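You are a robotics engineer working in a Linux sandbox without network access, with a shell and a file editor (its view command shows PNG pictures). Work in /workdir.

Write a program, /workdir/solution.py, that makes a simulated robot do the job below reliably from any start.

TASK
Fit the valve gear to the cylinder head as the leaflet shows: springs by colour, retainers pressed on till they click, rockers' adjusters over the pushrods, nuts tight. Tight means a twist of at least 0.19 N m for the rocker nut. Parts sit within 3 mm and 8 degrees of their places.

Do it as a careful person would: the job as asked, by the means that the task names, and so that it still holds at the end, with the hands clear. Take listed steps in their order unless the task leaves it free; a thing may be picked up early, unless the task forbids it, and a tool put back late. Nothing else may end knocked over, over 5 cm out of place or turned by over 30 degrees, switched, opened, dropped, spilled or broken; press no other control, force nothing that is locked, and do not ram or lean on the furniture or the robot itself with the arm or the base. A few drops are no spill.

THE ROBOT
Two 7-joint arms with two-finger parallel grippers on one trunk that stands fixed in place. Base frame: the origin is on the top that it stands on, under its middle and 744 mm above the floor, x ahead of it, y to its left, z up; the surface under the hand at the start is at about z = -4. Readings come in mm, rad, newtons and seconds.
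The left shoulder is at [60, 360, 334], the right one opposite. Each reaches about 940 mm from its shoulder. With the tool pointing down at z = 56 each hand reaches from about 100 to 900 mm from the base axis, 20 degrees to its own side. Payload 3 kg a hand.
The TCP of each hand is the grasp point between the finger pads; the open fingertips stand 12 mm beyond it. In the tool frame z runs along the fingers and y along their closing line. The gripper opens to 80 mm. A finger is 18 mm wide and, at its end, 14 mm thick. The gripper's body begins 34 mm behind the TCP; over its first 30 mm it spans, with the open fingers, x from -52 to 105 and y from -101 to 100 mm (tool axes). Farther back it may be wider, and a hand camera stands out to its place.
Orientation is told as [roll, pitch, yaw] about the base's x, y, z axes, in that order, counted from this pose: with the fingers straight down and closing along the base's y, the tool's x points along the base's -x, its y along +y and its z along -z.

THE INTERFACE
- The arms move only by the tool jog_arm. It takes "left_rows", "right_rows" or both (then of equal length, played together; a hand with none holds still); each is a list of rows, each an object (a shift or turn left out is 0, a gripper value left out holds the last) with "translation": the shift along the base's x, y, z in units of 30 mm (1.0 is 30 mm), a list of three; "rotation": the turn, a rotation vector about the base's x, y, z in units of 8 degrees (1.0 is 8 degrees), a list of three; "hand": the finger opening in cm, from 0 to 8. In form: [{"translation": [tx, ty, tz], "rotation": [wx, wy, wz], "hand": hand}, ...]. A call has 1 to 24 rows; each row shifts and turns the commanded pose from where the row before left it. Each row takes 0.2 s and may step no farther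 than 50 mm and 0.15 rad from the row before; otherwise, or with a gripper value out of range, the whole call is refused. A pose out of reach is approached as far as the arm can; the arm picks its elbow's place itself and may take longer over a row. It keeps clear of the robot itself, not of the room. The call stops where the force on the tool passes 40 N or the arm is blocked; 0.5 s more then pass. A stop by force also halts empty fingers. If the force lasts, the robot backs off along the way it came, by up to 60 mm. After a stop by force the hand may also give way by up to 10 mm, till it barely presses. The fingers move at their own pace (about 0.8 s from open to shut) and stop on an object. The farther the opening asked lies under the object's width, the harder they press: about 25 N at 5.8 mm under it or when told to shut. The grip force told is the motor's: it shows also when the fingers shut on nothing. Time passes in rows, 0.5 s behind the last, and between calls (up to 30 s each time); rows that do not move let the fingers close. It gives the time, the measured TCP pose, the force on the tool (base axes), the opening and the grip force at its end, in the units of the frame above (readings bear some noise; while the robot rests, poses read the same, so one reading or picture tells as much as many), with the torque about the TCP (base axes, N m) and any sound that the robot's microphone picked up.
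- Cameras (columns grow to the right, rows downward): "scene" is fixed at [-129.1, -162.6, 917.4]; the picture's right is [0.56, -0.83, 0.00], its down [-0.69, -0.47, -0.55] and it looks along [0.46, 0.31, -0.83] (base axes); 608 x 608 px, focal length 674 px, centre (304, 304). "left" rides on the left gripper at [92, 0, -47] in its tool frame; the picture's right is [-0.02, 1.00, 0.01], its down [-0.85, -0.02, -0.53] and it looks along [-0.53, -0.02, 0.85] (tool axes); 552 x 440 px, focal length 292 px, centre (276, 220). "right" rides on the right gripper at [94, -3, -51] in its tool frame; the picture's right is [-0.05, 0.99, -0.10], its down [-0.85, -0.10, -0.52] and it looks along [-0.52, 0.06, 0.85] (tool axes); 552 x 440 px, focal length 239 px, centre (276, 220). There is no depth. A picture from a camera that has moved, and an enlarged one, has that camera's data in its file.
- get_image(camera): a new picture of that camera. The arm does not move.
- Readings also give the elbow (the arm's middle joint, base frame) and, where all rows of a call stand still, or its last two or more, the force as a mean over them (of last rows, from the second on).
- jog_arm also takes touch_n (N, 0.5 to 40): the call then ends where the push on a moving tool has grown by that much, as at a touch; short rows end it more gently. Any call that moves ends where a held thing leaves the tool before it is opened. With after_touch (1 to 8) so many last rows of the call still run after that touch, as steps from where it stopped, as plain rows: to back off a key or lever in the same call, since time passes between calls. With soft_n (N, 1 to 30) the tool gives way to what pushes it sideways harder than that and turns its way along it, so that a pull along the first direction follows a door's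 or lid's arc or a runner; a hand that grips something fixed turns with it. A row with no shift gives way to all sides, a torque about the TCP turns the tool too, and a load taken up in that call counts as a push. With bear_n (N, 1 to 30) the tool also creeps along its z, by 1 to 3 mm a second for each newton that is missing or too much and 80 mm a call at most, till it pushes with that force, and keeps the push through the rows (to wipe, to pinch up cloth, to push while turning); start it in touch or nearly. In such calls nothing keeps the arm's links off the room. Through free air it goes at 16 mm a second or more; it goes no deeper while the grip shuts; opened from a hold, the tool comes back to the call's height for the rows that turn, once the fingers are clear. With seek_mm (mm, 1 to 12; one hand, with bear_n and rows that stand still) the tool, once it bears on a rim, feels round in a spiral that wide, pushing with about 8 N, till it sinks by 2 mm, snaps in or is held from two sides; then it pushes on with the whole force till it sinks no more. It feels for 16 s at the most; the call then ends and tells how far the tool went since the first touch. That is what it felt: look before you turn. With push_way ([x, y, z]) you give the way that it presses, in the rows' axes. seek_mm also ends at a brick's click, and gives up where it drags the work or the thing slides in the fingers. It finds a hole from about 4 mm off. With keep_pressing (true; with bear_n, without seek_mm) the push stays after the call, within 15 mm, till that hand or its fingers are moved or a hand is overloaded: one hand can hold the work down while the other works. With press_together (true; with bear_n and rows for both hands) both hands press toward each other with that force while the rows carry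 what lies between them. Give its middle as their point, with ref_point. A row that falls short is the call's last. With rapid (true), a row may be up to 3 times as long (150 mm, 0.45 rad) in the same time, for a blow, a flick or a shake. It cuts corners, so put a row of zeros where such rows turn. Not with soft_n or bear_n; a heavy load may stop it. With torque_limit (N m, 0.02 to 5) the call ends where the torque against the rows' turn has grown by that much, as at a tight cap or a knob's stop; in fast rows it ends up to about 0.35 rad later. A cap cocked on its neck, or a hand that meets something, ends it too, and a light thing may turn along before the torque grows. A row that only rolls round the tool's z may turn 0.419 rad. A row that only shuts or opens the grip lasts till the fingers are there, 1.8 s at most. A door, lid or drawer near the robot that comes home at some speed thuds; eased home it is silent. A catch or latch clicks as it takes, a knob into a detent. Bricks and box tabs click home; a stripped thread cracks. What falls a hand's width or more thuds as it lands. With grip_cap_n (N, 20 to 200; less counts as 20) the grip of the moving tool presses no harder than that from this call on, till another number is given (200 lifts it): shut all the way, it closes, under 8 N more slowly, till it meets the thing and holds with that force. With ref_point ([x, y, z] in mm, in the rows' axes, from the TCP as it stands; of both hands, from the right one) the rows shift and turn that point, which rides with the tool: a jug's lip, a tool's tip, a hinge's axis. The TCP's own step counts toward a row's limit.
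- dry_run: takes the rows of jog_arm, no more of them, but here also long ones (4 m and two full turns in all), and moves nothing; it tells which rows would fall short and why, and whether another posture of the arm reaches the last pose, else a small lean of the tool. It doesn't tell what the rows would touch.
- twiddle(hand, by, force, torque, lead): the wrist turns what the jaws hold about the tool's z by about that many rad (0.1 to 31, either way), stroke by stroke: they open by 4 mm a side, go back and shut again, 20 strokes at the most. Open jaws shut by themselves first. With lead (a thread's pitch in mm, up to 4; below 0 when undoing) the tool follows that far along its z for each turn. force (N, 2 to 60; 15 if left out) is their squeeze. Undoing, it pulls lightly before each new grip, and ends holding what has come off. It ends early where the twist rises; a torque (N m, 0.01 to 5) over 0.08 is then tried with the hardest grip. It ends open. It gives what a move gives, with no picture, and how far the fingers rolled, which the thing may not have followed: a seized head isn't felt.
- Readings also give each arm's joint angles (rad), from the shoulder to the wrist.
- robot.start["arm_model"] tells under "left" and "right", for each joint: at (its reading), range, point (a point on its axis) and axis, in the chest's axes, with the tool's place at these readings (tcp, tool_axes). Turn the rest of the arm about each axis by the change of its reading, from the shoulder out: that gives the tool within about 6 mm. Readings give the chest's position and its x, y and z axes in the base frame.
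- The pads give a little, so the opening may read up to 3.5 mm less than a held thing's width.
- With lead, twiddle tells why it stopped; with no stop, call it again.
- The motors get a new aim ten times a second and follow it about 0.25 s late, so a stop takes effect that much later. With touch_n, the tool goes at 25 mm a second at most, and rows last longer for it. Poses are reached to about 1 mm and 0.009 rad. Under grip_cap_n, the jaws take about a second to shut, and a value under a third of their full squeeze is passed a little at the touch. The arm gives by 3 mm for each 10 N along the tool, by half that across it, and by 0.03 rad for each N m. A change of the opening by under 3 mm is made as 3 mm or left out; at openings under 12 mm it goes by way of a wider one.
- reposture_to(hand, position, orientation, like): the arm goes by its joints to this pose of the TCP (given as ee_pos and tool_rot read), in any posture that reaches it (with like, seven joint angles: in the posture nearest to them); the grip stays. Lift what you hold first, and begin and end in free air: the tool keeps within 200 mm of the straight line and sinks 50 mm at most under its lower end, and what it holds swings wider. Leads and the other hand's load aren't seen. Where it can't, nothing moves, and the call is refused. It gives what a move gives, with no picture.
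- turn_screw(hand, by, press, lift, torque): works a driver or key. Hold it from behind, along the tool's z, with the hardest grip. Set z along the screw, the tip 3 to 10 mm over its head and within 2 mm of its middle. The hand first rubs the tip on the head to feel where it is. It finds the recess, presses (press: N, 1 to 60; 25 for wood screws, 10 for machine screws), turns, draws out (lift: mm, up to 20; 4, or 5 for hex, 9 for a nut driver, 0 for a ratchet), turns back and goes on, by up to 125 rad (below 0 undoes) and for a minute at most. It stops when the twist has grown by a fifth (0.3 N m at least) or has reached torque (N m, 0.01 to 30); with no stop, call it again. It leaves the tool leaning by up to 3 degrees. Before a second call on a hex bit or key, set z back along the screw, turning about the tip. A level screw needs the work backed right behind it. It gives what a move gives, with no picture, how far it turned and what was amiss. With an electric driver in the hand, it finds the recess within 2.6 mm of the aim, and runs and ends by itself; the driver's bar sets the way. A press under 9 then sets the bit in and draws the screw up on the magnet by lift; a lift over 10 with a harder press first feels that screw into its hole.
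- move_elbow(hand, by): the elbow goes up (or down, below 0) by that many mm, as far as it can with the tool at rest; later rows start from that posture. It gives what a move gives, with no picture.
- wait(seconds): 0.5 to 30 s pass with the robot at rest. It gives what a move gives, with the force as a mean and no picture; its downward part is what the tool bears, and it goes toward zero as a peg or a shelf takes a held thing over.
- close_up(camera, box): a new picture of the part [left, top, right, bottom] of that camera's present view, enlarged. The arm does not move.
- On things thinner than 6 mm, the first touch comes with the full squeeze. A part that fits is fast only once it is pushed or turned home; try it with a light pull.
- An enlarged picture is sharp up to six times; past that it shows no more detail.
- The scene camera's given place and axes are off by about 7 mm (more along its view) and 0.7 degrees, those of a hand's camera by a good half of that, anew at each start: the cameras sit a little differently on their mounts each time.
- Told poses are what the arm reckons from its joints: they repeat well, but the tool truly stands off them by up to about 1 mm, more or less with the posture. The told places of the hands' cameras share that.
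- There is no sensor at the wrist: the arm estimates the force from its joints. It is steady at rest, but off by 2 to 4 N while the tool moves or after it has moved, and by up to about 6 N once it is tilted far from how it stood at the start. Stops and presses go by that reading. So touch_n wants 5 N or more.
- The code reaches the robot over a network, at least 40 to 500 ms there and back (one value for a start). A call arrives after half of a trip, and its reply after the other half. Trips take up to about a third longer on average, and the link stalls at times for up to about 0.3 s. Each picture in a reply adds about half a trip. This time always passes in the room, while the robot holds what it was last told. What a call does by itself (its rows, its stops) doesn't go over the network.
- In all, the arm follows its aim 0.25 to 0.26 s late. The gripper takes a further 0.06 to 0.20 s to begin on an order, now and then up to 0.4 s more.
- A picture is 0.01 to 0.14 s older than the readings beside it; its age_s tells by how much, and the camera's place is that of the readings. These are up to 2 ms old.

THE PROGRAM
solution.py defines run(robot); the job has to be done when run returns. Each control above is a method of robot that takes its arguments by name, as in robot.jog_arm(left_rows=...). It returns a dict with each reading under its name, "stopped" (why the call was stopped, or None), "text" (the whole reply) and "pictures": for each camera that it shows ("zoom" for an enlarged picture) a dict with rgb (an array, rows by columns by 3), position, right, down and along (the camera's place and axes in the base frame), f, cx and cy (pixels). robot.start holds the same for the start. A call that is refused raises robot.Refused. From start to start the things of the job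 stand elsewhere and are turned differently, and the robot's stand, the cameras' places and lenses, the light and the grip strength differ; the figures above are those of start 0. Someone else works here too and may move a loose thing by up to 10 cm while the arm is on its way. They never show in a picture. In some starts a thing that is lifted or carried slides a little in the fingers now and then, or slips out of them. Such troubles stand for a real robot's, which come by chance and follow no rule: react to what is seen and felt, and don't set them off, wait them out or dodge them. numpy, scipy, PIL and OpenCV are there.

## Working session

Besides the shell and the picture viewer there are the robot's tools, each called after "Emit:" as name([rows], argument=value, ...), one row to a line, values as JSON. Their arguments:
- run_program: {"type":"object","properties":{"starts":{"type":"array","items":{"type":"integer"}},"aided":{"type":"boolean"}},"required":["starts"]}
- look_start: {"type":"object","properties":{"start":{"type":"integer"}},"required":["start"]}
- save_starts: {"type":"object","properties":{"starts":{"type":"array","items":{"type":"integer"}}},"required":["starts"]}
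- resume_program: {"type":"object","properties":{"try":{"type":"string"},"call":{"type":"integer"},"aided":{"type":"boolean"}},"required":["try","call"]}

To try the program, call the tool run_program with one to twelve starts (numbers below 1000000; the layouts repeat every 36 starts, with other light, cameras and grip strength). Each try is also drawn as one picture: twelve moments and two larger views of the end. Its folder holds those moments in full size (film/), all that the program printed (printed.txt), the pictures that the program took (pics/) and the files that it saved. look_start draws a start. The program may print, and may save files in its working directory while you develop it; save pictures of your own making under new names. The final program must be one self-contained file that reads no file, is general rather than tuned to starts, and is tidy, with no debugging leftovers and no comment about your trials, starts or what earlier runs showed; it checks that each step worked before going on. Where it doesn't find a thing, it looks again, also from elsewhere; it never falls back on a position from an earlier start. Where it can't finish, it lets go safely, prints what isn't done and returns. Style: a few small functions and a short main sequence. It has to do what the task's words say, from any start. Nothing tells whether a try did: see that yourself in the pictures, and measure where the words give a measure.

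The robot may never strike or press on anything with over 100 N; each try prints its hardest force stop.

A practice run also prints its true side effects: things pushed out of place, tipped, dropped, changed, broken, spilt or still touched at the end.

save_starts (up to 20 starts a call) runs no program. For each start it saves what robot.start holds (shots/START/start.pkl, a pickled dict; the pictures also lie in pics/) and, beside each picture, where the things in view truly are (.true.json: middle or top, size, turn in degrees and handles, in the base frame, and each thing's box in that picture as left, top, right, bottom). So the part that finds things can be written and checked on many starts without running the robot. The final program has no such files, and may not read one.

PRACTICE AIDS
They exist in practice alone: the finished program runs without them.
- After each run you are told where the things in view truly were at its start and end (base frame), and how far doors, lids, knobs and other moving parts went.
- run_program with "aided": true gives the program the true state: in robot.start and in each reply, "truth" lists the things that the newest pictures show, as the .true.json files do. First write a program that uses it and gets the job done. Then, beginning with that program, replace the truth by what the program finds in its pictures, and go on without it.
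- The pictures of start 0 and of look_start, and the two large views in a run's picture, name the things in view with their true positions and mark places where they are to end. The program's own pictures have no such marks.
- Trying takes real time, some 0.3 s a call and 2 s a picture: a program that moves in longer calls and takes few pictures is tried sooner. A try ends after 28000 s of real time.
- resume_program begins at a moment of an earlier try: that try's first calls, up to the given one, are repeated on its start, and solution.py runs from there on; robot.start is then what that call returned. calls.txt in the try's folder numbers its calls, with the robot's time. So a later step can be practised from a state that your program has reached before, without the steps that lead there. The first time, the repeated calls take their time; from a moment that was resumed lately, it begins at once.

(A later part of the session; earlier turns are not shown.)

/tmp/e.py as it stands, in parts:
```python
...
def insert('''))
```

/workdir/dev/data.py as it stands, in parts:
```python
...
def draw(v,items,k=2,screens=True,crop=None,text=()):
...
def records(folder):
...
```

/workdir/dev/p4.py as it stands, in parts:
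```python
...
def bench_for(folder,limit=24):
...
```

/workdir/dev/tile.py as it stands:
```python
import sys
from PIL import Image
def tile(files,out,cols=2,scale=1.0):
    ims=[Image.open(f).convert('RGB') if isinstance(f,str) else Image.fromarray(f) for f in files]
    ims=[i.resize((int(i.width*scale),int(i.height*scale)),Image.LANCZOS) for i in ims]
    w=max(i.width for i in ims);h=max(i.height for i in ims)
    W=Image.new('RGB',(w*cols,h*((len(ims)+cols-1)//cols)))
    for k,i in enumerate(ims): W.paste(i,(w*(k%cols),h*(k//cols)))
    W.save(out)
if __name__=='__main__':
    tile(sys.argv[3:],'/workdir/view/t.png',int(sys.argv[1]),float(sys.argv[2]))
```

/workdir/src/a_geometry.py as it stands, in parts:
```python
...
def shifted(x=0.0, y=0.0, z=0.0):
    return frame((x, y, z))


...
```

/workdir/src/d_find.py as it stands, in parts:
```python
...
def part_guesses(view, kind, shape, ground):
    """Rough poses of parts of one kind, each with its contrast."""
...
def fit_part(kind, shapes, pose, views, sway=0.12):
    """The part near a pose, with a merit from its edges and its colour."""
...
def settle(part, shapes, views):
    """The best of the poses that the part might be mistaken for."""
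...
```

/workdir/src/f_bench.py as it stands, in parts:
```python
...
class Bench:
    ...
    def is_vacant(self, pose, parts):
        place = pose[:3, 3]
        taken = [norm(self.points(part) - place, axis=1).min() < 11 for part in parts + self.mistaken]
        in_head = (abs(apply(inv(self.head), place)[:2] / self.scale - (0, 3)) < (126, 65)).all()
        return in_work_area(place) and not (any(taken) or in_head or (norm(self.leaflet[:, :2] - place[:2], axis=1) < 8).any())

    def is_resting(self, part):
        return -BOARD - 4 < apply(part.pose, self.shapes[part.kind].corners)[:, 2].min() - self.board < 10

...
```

```bash
cd /workdir && ls runs | tr '\n' ' '; echo; ls runs/*/stock.pkl runs/*/cal.pkl | tr '\n' ' '; echo; cat dev/p4.py dev/data.py; du -sh runs; df -h /workdir | tail -1
```

```text
004_start0 005_start0 006_start0 007_start0 008_start0 009_start1 009_start10 009_start11 009_start13 009_start2 009_start3 010_start0 010_start12 010_start14 010_start15 010_start16 010_start17 010_start4 010_start5 010_start6 010_start7 010_start8 010_start9 011_start18 011_start19 011_start20 011_start21 011_start22 011_start23 011_start24 011_start25 011_start26 011_start27 011_start28 011_start29 012_start30 012_start31 012_start32 012_start33 012_start34 012_start35 013_start0 014_start0 015_start2 015_start5 015_start7 016_start0 017_start0 018_start0 019_start0 020_start0 021_start0 022_start0 023_start0 024_start37 024_start38 024_start39 024_start43 025_start36 025_start38 025_start39 026_start1 026_start10 026_start13 026_start2 026_start27 026_start7 027_start1 027_start10 027_start13 027_start2 027_start27 027_start7 
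runs/015_start2/stock.pkl runs/015_start5/stock.pkl runs/015_start7/stock.pkl runs/024_start37/cal.pkl runs/024_start37/stock.pkl runs/024_start38/cal.pkl runs/024_start38/stock.pkl runs/024_start39/cal.pkl runs/024_start39/stock.pkl runs/024_start43/cal.pkl runs/024_start43/stock.pkl runs/025_start36/cal.pkl runs/025_start38/cal.pkl runs/025_start39/cal.pkl runs/026_start1/cal.pkl runs/026_start10/cal.pkl runs/026_start13/cal.pkl runs/026_start2/cal.pkl runs/026_start27/cal.pkl runs/026_start7/cal.pkl runs/027_start1/cal.pkl runs/027_start10/cal.pkl runs/027_start13/cal.pkl runs/027_start2/cal.pkl runs/027_start27/cal.pkl runs/027_start7/cal.pkl 
from data import *
import os
load_src(globals(),'g')
log=print
cal=pickle.load(open('/workdir/dev/cal.pkl','rb'))
NAMES={'red valve spring':'red spring','blue valve spring':'blue spring','spring retainer':'retainer','rocker nut':'nut','pushrod':'pushrod','rocker arm':'rocker'}
class Dummy: pass
def bench_for(folder,limit=24):
    k=int(folder.split('start')[1])%36; R=records(folder); r=Dummy(); r.start=R[0][3]; b=Bench(r)
    if os.path.exists(f'/workdir/runs/{folder}/cal.pkl'):
        c=pickle.load(open(f'/workdir/runs/{folder}/cal.pkl','rb')); b.head=c['head']; s=c['scale']
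        for a in b.arms: a.mount,a.gain=c[a.side]
    else:
        Hf,s,_,_=cal[k]['left']; b.head=frame(Hf[:3,3],yaw_of(Hf)*UP)
        for a in b.arms: a.mount=cal[k][a.side][2]; a.gain=np.float32(140/cal[k][a.side][3])
    b.scale=s; b.shapes=part_shapes(s); b.record([])
    A={a.side:a for a in b.arms}; V=[]; T=[]
    for n,name,kw,o in R:
        if 'left_ee_pos' in o: last=o
        if name=='get_image' and len(V)<limit:
            h=kw['camera']; V.append(b.corrected(A[h],View(with_rgb(o)['pictures'][h],hand_pose(last,h),last[h+'_finger_gap']))); V[-1].n=n; V[-1].truth=o.get('truth')
        for t in o.get('truth') or []:
            if len(V)<=24 and not any(t['name']==u['name'] and norm(np.subtract(t['centre'],u['centre']))<8 for u in T): T.append(t)
    return b,V,T or truth(k)
if __name__=='__main__':
    for f in sys.argv[1:]:
        print('==',f); b,V,T=bench_for(f); t0=time.time(); log=lambda *a: a[0]=='found' and print('  ',*a); b.take_stock(V[:16]); print('t',round(time.time()-t0),b.colours); used=[]
        pickle.dump({k:getattr(b,k) for k in ('leaflet','cloths','rack','mat','colours')}|dict(loose=[(p.kind,p.pose,p.merit) for p in b.loose]),open(f'/workdir/runs/{f}/stock.pkl','wb'))
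        for t in T:
            if t['name'] in NAMES:
                m=[p for p in b.loose if p.kind==NAMES[t['name']] and norm((p.place-t['centre'])[:2])<6]; used+=m
                if not m or abs(np.degrees(m[0].lean)-t['tilt'])>10: print('BAD',t['name'],t['centre'],t['tilt'],[(p.place,round(np.degrees(p.lean)),round(p.merit,2)) for p in m])
        for p in b.loose:
            if p not in used and (p.kind not in ("nut","retainer") or p.lean>.1 or p.merit<.5): print('EXTRA',p.kind,p.place,round(p.lean,2),round(p.merit,2))
import sys,glob,pickle,time
sys.path.insert(0,'/workdir/dev')
from tile import tile
import numpy as np
np.set_printoptions(precision=2,suppress=True,linewidth=200)
def load_src(g,upto='z'):
    for f in sorted(glob.glob('/workdir/src/*.py')):
        if f.split('/')[-1][0]<=upto: exec(compile(open(f).read(),f,'exec'),g)
def folder(k): return [d for n in ('009','010','011','012') for d in glob.glob(f'/workdir/runs/{n}_start{k}')][0]
def raw(k,n): return pickle.load(open(f'{folder(k)}/{n}.pkl','rb'))
def truth(k):
    out=[]
    for f in sorted(glob.glob(folder(k)+'/*.pkl')):
        for t in pickle.load(open(f,'rb'))['truth']:
            if not any(t['name']==u['name'] and np.linalg.norm(np.subtract(t['centre'],u['centre']))<8 for u in out): out.append(t)
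    return out

def draw(v,items,k=2,screens=True,crop=None,text=()):
    import cv2
    im=cv2.resize(np.clip(v.rgb,0,255).astype(np.uint8),None,fx=k,fy=k,interpolation=cv2.INTER_CUBIC)
    keep=v.screens
    if not screens: v.screens=[]
    allp=[]
    for i,(sh,T) in enumerate(items):
        P=v.outline(sh,T)[0]; px=v.pixels(P@T[:3,:3].T+T[:3,3]); allp+=list(px)
        for p in px: cv2.circle(im,tuple(((p+.5)*k-.5).round().astype(int)),0 if k<2 else 1,(255,0,255),-1)
        if text and len(px): cv2.putText(im,text[i],tuple((px.min(0)*k).astype(int)),0,.45,(255,255,255),1)
    v.screens=keep
    if crop and allp:
        a=np.maximum(np.min(allp,0)-crop,0)*k; b=(np.max(allp,0)+crop)*k
        im=im[int(a[1]):int(b[1]),int(a[0]):int(b[0])]
    return np.ascontiguousarray(im)
def records(folder):
    import cv2
    out=[]; f=open(f'/workdir/runs/{folder}/replies.pkl','rb')
    while True:
        try: out.append(pickle.load(f))
        except Exception: break
    files=sorted(glob.glob(f'/workdir/runs/{folder}/pics/*.png'),key=lambda n:int(n.split('/')[-1].split('_')[0]))
    files=[n for n in files if int(n.split('/')[-1].split('_')[0])>0]
    for r,n in zip([r for r in out if r[1] in('get_image','close_up')],files): r[3]['file']=n
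    return out
def with_rgb(o):
    import cv2
    o=dict(o)
    if 'file' in o: o['pictures']={c:dict(p,rgb=cv2.imread(o['file'])[...,::-1].copy()) for c,p in o['pictures'].items()}
    return o
2.0G	runs
/dev/vda        252G  3.5G   78G   5% /
```

```bash
cd /workdir && ls runs/027_start13/pics | head -50 | tr '\n' ' '; ls shots | tr '\n' ' '; ls shots/13 shots/13/pics
```

```text
000_left.json 000_left.png 000_right.json 000_right.png 000_scene.json 000_scene.png 009_left.json 009_left.png 011_left.json 011_left.png 013_left.json 013_left.png 015_left.json 015_left.png 018_left.json 018_left.png 020_left.json 020_left.png 022_left.json 022_left.png 025_left.json 025_left.png 031_right.json 031_right.png 034_right.json 034_right.png 036_right.json 036_right.png 038_right.json 038_right.png 041_right.json 041_right.png 043_right.json 043_right.png 045_right.json 045_right.png 048_right.json 048_right.png 052_right.json 052_right.png 054_right.json 054_right.png 057_right.json 057_right.png 059_right.json 059_right.png 068_left.json 068_left.png 070_left.json 070_left.png 0 1 10 11 12 13 14 15 16 17 18 19 2 20 21 22 23 24 25 26 27 28 29 3 30 31 32 33 34 35 36 37 38 39 4 5 6 7 72 73 8 9 shots/13:
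pics
start.pkl

shots/13/pics:
000_left.json
000_left.png
000_left.true.json
000_right.json
000_right.png
000_right.true.json
000_scene.json
000_scene.png
000_scene.true.json
```

```bash
cd /workdir && cat dev/tile.py; python3 -c "
import sys; sys.path.insert(0,'dev')
from tile import tile
import cv2
tile([cv2.imread(f'runs/027_start13/pics/{n}.png')[...,::-1] for n in ('000_scene','038_right','041_right')]+[cv2.imread(f'runs/027_start7/pics/{n}.png')[...,::-1] for n in ('000_scene','020_left','022_left')],3)
"
```

```text
import sys
from PIL import Image
def tile(files,out,cols=2,scale=1.0):
    ims=[Image.open(f).convert('RGB') if isinstance(f,str) else Image.fromarray(f) for f in files]
    ims=[i.resize((int(i.width*scale),int(i.height*scale)),Image.LANCZOS) for i in ims]
    w=max(i.width for i in ims);h=max(i.height for i in ims)
    W=Image.new('RGB',(w*cols,h*((len(ims)+cols-1)//cols)))
    for k,i in enumerate(ims): W.paste(i,(w*(k%cols),h*(k//cols)))
    W.save(out)
if __name__=='__main__':
    tile(sys.argv[3:],'/workdir/view/t.png',int(sys.argv[1]),float(sys.argv[2]))[ WARN:0@0.083] global loadsave.cpp:275 findDecoder imread_('runs/027_start7/pics/022_left.png'): can't open/read file: check file path/integrity
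Traceback (most recent call last):
  File "<string>", line 5, in <module>
    tile([cv2.imread(f'runs/027_start13/pics/{n}.png')[...,::-1] for n in ('000_scene','038_right','041_right')]+[cv2.imread(f'runs/027_start7/pics/{n}.png')[...,::-1] for n in ('000_scene','020_left','022_left')],3)
                                                                                                                  ~~~~~~~~~~~~~~~~~~~~~~~~~~~~~~~~~~~~~~~~~~~^^^^^^^^^^
TypeError: 'NoneType' object is not subscriptable
```

View /workdir/view/t.png

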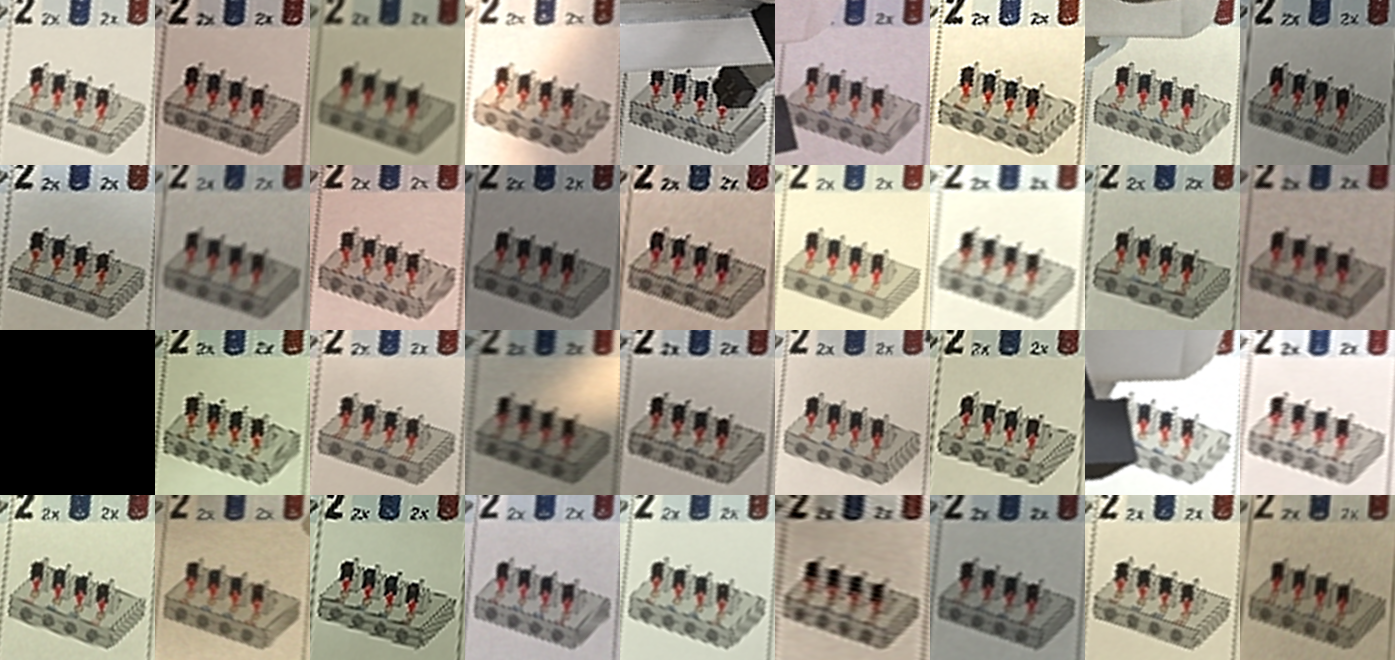

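```bash
cd /workdir && ls runs/027_start7/pics/*left.png | head -10 | tr '\n' ' '; python3 dev/tile.py 3 0.85 runs/027_start13/pics/{000_scene,038_right,041_right}.png runs/027_start7/pics/000_scene.png $(ls runs/027_start7/pics/*left.png | sed -n '7,8p')
```

```text
runs/027_start7/pics/000_left.png runs/027_start7/pics/009_left.png runs/027_start7/pics/011_left.png runs/027_start7/pics/013_left.png runs/027_start7/pics/016_left.png runs/027_start7/pics/018_left.png runs/027_start7/pics/020_left.png runs/027_start7/pics/023_left.png runs/027_start7/pics/025_left.png runs/027_start7/pics/069_left.png 
```

View /workdir/view/t.png

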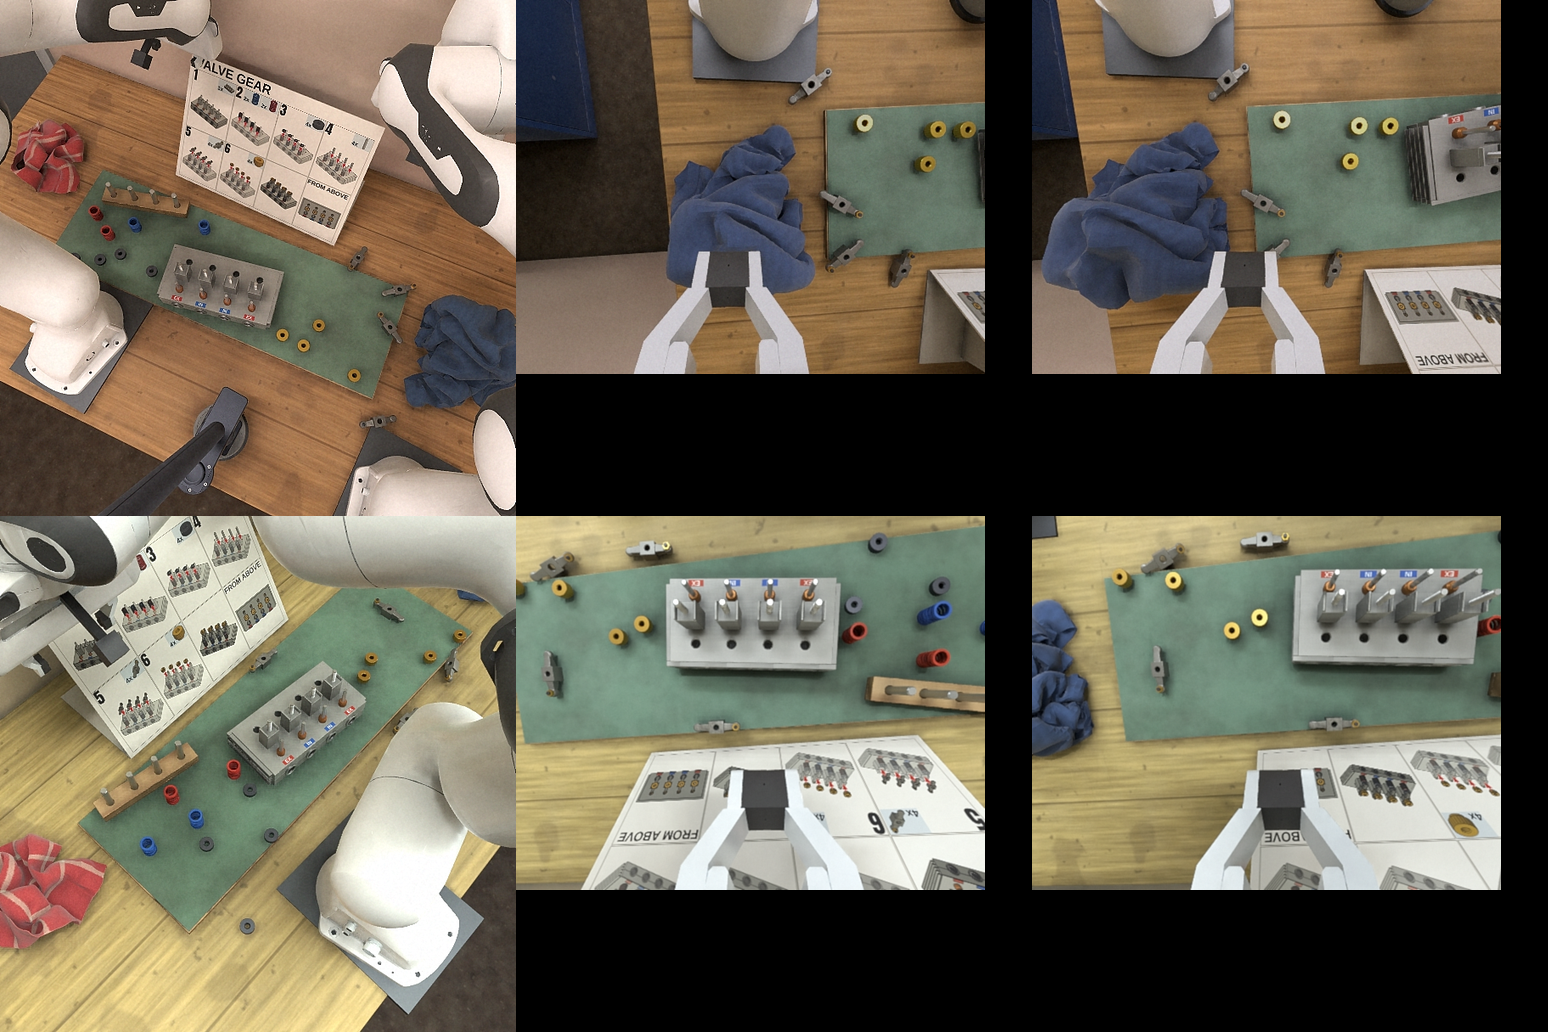

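```bash
cd /workdir && export OMP_NUM_THREADS=1 OPENBLAS_NUM_THREADS=1 && cat > dev/t1.py <<'E'
from p4 import *
b,V,T=bench_for('027_start13'); V=V[:16]
print([(t['centre'],t['yaw'],t['tilt']) for t in T if t['name']=='rocker arm'], b.board, b.scale)
sh=b.shapes['rocker']
G=[(c,p,v.n) for v in V for c,p in part_guesses(v,'rocker',sh,b.board-3)]
G.sort(key=lambda g:-g[0])
for i,(c,p,n) in enumerate(G):
    if norm(p[:2,3]-(165,-269))<25:
        q=max((fit_part('rocker', b.shapes, shifted(z=z) @ p, V) for z in (-8, 3)), key=lambda p: p.merit)
        s=settle(q,b.shapes,q.views)
        print(i,len(G),round(c,2),p[:3,3],n,round(q.merit,2),s.place,round(s.lean,2),round(s.merit,2),b.is_resting(s),b.is_vacant(s.pose,[]))
tile([draw(v,[(sh,s.pose)],5,crop=12) for v in s.views],'view/t.png',4)
E
python3 dev/t1.py
```

```text
[([165.0, -269.0, 1.0], -141.0, 173), ([465.0, -90.0, 6.0], 81.0, 10), ([436.0, -199.0, 16.0], -139.0, 0), ([348.0, -214.0, 16.0], -28.0, 0), ([435.0, -200.0, 48.0], -139.0, 0), ([380.0, -200.0, 194.0], -139.0, 1), ([366.0, -31.0, 195.0], -120.0, 0), ([366.0, -32.0, 30.0], -120.0, 0), ([366.0, -32.0, 16.0], -120.0, 0), ([365.0, -32.0, 48.0], -120.0, 0), ([348.0, -213.0, 49.0], -28.0, 0), ([348.0, -214.0, 194.0], -28.0, 0), ([235.0, 220.0, 196.0], -77.0, 0), ([234.0, 219.0, 143.0], -77.0, 0), ([234.0, 220.0, 106.0], -77.0, 0), ([247.0, 170.0, 196.0], -77.0, 0), ([247.0, 169.0, 143.0], -77.0, 0), ([247.0, 169.0, 106.0], -77.0, 0), ([464.0, -90.0, 38.0], 82.0, 10), ([380.0, -91.0, 196.0], 81.0, 27), ([414.0, -133.0, 197.0], 0.0, 1), ([414.0, -135.0, 30.0], -1.0, 1), ([414.0, -134.0, 17.0], -1.0, 1), ([413.0, -135.0, 48.0], -1.0, 0), ([380.0, -135.0, 196.0], -1.0, 0), ([257.0, 117.0, 196.0], -77.0, 1), ([259.0, 117.0, 142.0], -77.0, 0), ([259.0, 117.0, 107.0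], -77.0, 0)] 4.390129622556195 1.0083203811290975
18 92 0.54 [ 163.97 -267.72   11.47] 34 0.47 [ 165.15 -269.43    3.16] 3.04 0.7 False True
20 92 0.53 [ 167.68 -270.24   11.47] 34 0.42 [ 165.13 -269.43    3.16] 3.04 0.7 False True
36 92 0.48 [ 164.52 -266.1    11.47] 40 0.44 [ 165.15 -269.44    3.16] 3.04 0.7 False True
43 92 0.44 [ 169.25 -267.58   11.47] 40 0.37 [ 165.19 -269.68    3.05] 3.07 0.71 False True
47 92 0.42 [ 163.02 -265.52   10.49] 32 0.49 [ 165.18 -269.52    3.27] 3.05 0.71 False True
57 92 0.39 [ 165.9  -272.13   11.47] 40 0.48 [ 165.14 -269.44    3.15] 3.04 0.7 False True
76 92 0.36 [ 170.49 -275.35   11.47] 28 0.3 [ 165.13 -269.57    3.08] 3.05 0.7 False True
91 92 0.33 [ 169.26 -265.74   11.47] 19 0.15 [ 165.17 -269.68    2.96] 3.07 0.7 False True
```

```bash
cd /workdir && for s in 2 27; do grep -n "hardest\|stops so far" runs/027_start$s/log.txt | head -1 | cut -c1-50; n=$(grep -n "stops so far" runs/027_start$s/log.txt | head -1 | cut -d: -f1); sed -n "$((n-16)),$((n+3))p" runs/027_start$s/log.txt | grep -v get_image | cut -c1-260; done; grep -B12 "left the tool" runs/027_start10/log.txt | grep -v get_image| cut -c1-200 | head -14
```

```text
358:  #212 jog r t=380.4 {'touch_n': 7} [153.7, -4
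ranked 22.0
  #203 jog l t=359.6  [289.0, 709.7, 299.0] [0.0, 0.002, 0.203] F[0.3, -1.8, 0.3] Tz-0.01 g80.0/0.1
  #204 rep l t=362.4 {'position': [290, 710, 300], 'orientation': [0, 0, 0.2], 'like': [-0.99, -0.35, 0.0, 2.5, 0.0, 1.0, -0.79]} [289.9, 710.2, 299.7] [0.0, 0.002, 0.199] F[-0.3, -0.6, 0.6] Tz-0.06 g80.0/0.1
  #205 dry_run r every row is in reach
PICK rocker 4 right [155.   -43.88   8.28] lean 1.58 hand z [-0.15  0.04  0.99] gap 81 held [ -1.    -0.   -18.25] 1.43
  #206 jog r t=363.9  [290.3, -710.4, 299.8] [0.004, 0.0, -0.197] F[-1.7, -0.6, 0.4] Tz0.05 g79.7/0.1
  #207 jog r t=369.2  [153.4, -43.4, 210.5] [0.008, -0.153, -0.316] F[-1.3, -1.3, 2.1] Tz0.16 g79.7/0.2
     TRUE ([153.0, -43.0, 9.0], 16.0, 90)
recheck rocker [155.   -43.88   8.28] [155.23 -43.26   8.24] 1.58 0.58
settled [155.04 -43.63   8.4 ] 1.58 0.6
  #209 jog r t=377.2 {'touch_n': 12} [153.4, -43.8, 59.1] [0.009, -0.152, -0.325] F[0.4, 1.1, 2.2] Tz-0.04 g79.7/0.1
     TRUE ([153.0, -43.0, 9.0], 16.0, 90)
near [154.56 -43.28   9.93] 1.58 0.59 0.62 q [-0.57 -0.31  2.15  2.88  0.68  0.18  1.25]
  #211 jog r t=378.6  [153.3, -42.6, 52.1] [0.002, -0.147, -0.323] F[-1.7, -0.5, 3.2] Tz0.15 g79.7/0.1
  #212 jog r t=380.4 {'touch_n': 7} [153.7, -42.9, 36.2] [0.002, -0.148, -0.323] F[0.0, -2.8, 2.5] Tz0.2 g79.7/0.1 stops so far: 1 stopped in row 7 (right hand): the arm was blocked (arm near the robot's body); the commanded pose is now the measured one
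PRINT rocker 4: the fingers met something
  #213 jog r t=382.3  [153.5, -43.2, 85.7] [0.002, -0.146, -0.321] F[-0.2, -1.7, 0.1] Tz-0.11 g79.7/0.1 stops so far: 1
  #214 jog r t=384.0  [153.2, -42.8, 210.8] [0.0, -0.001, -0.327] F[0.3, -0.2, 1.9] Tz0.02 g79.7/0.3 stops so far: 1
273:  #162 jog r t=361.5  [212.4, -380.3, 32.5] [0
  #152 jog l t=335.3  [288.8, 709.7, 300.0] [-0.005, 0.002, 0.204] F[-0.3, -0.7, -0.8] Tz-0.04 g29.2/0.1
  #153 dry_run r every row is in reach
PICK rocker 3 right [ 210.89 -375.4     8.42] lean 1.53 hand z [ 0.38 -0.54  0.75] gap 90 held [ 10.    -0.   -16.63] 0.83
  #154 jog r t=336.7  [289.8, -709.6, 299.9] [-0.003, 0.0, -0.197] F[-2.7, 0.2, -0.3] Tz-0.02 g79.9/0.2
  #155 jog r t=340.5  [347.6, -397.8, 216.5] [0.223, 0.686, -0.621] F[0.0, -1.7, 1.7] Tz-0.22 g79.9/0.0
     TRUE ([212.0, -377.0, 9.0], -144.0, 88)
recheck rocker [ 210.89 -375.4     8.42] [ 210.97 -375.34    8.35] 1.55 0.66
settled [ 210.92 -375.35    8.5 ] 1.53 0.68
  #157 jog r t=353.9 {'touch_n': 12} [210.8, -379.7, 59.0] [0.222, 0.686, -0.623] F[-0.8, -0.1, 1.8] Tz-0.1 g79.9/0.0
     TRUE ([212.0, -377.0, 9.0], -144.0, 88)
near [ 211.73 -376.04    7.31] 1.4 0.67 0.75 q [-1.84 -0.81  1.77  2.95  1.2   1.42 -0.68]
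  #159 jog r t=355.9  [211.2, -379.6, 49.8] [0.234, 0.689, -0.614] F[-1.8, -0.6, 2.9] Tz-0.05 g79.9/0.1
  #160 jog r t=358.1 {'touch_n': 7} [210.2, -380.0, 28.1] [0.234, 0.687, -0.615] F[-0.7, -0.7, 3.2] Tz-0.12 g80.0/0.4 stopped in row 6 (right hand): the force on the tool changed by as much as was asked; the commanded pose now lies on the row's line, as far al
  #161 jog r t=359.8  [211.9, -380.2, 30.1] [0.227, 0.686, -0.62] F[1.8, 0.1, 8.9] Tz-0.11 g25.3/31.9
  #162 jog r t=361.5  [212.4, -380.3, 32.5] [0.222, 0.689, -0.621] F[-0.1, -0.7, 1.9] Tz-0.27 g61.0/0.1 stops so far: 1, the hardest at 40 N stopped in row 1 (right hand): the force on the tool passed its limit at 40 N (the readings are from after the stop); t
PRINT rocker 3: the grip missed
  #163 jog r t=363.5  [212.0, -380.3, 81.3] [0.232, 0.686, -0.618] F[0.1, -0.9, -1.2] Tz-0.29 g50.2/0.1 stops so far: 1, the hardest at 40 N
  #164 jog r t=366.6  [373.3, -401.6, 216.1] [0.005, 0.0, -0.704] F[-1.5, 0.6, 1.8] Tz-0.21 g50.2/0.1 stops so far: 1, the hardest at 40 N
  #366 jog r t=670.9  [385.0, -212.4, 58.1] [0.0, -0.154, 1.517] F[0.8, 1.0, -1.3] Tz-0.03 g25.0/27.8
  #367 jog r t=672.8  [380.5, -212.7, 212.8] [0.004, 0.009, 1.522] F[1.1, 1.9, -2.2] Tz0.33 g25.0/27.9
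     TRUE ([380.0, -230.0, 208.0], 86.0, 81)
held [-14.     0.16  -4.6 ] [-0.99 -0.    0.15] [0.56 0.19]
ranked 8.8
  #369 dry_run r every row is in reach
SET DOWN rocker 4 [ 389.84 -212.     31.86] 0.57
  #370 jog r t=676.1  [390.0, -198.8, 213.3] [-0.007, 0.85, 1.564] F[1.3, -0.8, -2.5] Tz-0.03 g25.0/28.1
     TRUE ([390.0, -213.0, 223.0], 90.0, 33)
spot 0.7152641253037886 0.25
  #372 jog r t=678.8 {'touch_n': 12} [389.3, -198.9, 158.5] [-0.004, 0.848, 1.566] F[1.4, -1.1, -1.3] Tz0.16 g0.0/21.7 heard: thud stopped in row 3 (right hand): the held thing left the tool; the comm
PRINT rocker 4: stopped in row 3 (right hand): the held thing left the tool; the commanded pose is now the measured one
```

```bash
cd /workdir && n=$(grep -n "hardest" runs/027_start2/log.txt | head -1 | cut -d: -f1); echo $n; grep -n "hardest" runs/027_start2/log.txt | head -2 | cut -c1-300; grep -n "stopped in\|heard" runs/027_start2/log.txt | grep -v "as much as was asked" | cut -c1-260; tail -5 runs/027_start2/printed.txt | cut -c1-300;  python3 - <<'E'
import pickle,sys
sys.path.insert(0,'dev')
from data import *
R=records('027_start2')
for j in R[0][3]['arm_model']['right']['joints'] if 'joints' in R[0][3]['arm_model']['right'] else [R[0][3]['arm_model']['right']]: print(j)
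for n,name,k,o in R:
    if 204<=n<=216 and 'right_elbow' in o: print(n,o['right_elbow'],o['right_joint angles'])
E
```

```text
561
561:  #329 jog r t=594.9  [387.4, -170.2, 40.4] [0.005, 0.004, 1.507] F[-0.1, -1.3, 2.1] Tz0.06 g55.8/0.1 stops so far: 2, the hardest at 64 N stopped in row 1 (right hand): the force on the tool passed its limit at 64 N (the readings are from after the stop); the commanded pose is now the me
563:  #330 jog r t=596.6  [386.8, -170.2, 89.5] [0.009, 0.002, 1.506] F[-0.9, -1.3, 1.6] Tz0.07 g31.3/0.0 stops so far: 2, the hardest at 64 N
358:  #212 jog r t=380.4 {'touch_n': 7} [153.7, -42.9, 36.2] [0.002, -0.148, -0.323] F[0.0, -2.8, 2.5] Tz0.2 g79.7/0.1 stops so far: 1 stopped in row 7 (right hand): the arm was blocked (arm near the robot's body); the commanded pose is now the measured one
379:  #225 jog r t=405.7  [151.5, -43.1, 61.2] [0.0, 0.296, 2.812] F[-3.3, -3.1, -0.6] Tz0.14 g0.0/20.1 stops so far: 1 stopped in row 4 (right hand): the held thing left the tool; the commanded pose is now the measured one
561:  #329 jog r t=594.9  [387.4, -170.2, 40.4] [0.005, 0.004, 1.507] F[-0.1, -1.3, 2.1] Tz0.06 g55.8/0.1 stops so far: 2, the hardest at 64 N stopped in row 1 (right hand): the force on the tool passed its limit at 64 N (the readings are from after the stop);
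729:  #429 jog l t=784.9  [390.2, -108.5, 68.0] [0.036, 0.848, -2.07] F[0.9, -0.9, 1.6] Tz0.12 g0.0/18.4 stops so far: 2, the hardest at 64 N stopped in row 4 (left hand): the held thing left the tool; the commanded pose is now the measured one
rocker 4: the grip missed
rocker 4: the part lies otherwise than planned
rocker 4: the grip missed
rocker 4: the part slipped out of the fingers
Stopped, as rocker 4 could not be fitted. Not done: spring 4, retainer 1, retainer 2, retainer 3, retainer 4, pushrod 1, pushrod 2, pushrod 3, pushrod 4, rocker 1, rocker 2, rocker 3, rocker 4, nut 1, nut 2, nut 3, nut 4
{'at': [0.45431, 0.27367, 0.08744, 1.59261, -0.02461, 1.27601, 0.54576], 'range': [[-2.86234, 2.86234], [-1.72788, 1.72788], [-2.86234, 2.86234], [0.10472, 3.03687], [-2.86234, 2.86234], [-0.57596, 3.12414], [-3.64774, 2.07694]], 'point': [[60.0, -360.0, 0.0], [60.0, -360.0, 0.0], [136.8, -322.5, 304.3], [204.7, -281.3, 282.1], [540.3, -80.0, 249.5], [540.3, -80.0, 249.5], [615.6, -34.3, 142.6]], 'axis': [[0.0, 0.0, 1.0], [-0.4388, 0.8986, 0.0], [0.2429, 0.1186, 0.9628], [-0.5126, 0.8583, 0.0236], [0.818, 0.4965, -0.2903], [-0.5189, 0.8549, 0.0], [0.0003, 0.0002, -1.0]], 'slides': [False, False, False, False, False, False, False], 'tcp': [615.6, -34.3, 42.6], 'tool_axes': [[-1.0, 0.0001, -0.0003], [0.0001, 1.0, 0.0002], [0.0003, 0.0002, -1.0]]}
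204 [41.1, -336.2, 659.2] [-0.963, -0.349, -0.026, 2.529, -0.009, 0.963, -0.785]
206 [41.1, -336.2, 659.2] [-0.963, -0.349, -0.026, 2.529, -0.009, 0.963, -0.785]
207 [-210.1, -358.2, 517.9] [0.283, -1.045, 1.213, 2.827, 0.937, 1.08, 0.974]
209 [-19.9, -226.9, 620.9] [-0.569, -0.309, 2.154, 2.875, 0.681, 0.176, 1.248]
211 [-9.9, -217.9, 620.0] [-0.703, -0.302, 2.271, 2.868, 0.635, 0.154, 1.276]
212 [2.2, -198.0, 612.0] [-0.934, -0.33, 2.501, 2.85, 0.648, 0.089, 1.265]
213 [-13.1, -263.8, 637.9] [-0.178, -0.251, 1.695, 2.913, 0.433, 0.258, 1.415]
214 [-101.1, -384.2, 617.1] [0.539, -0.66, 0.85, 2.862, 0.648, 0.866, 1.141]
216 [-101.1, -384.2, 617.1] [0.538, -0.66, 0.852, 2.862, 0.648, 0.866, 1.143]
```

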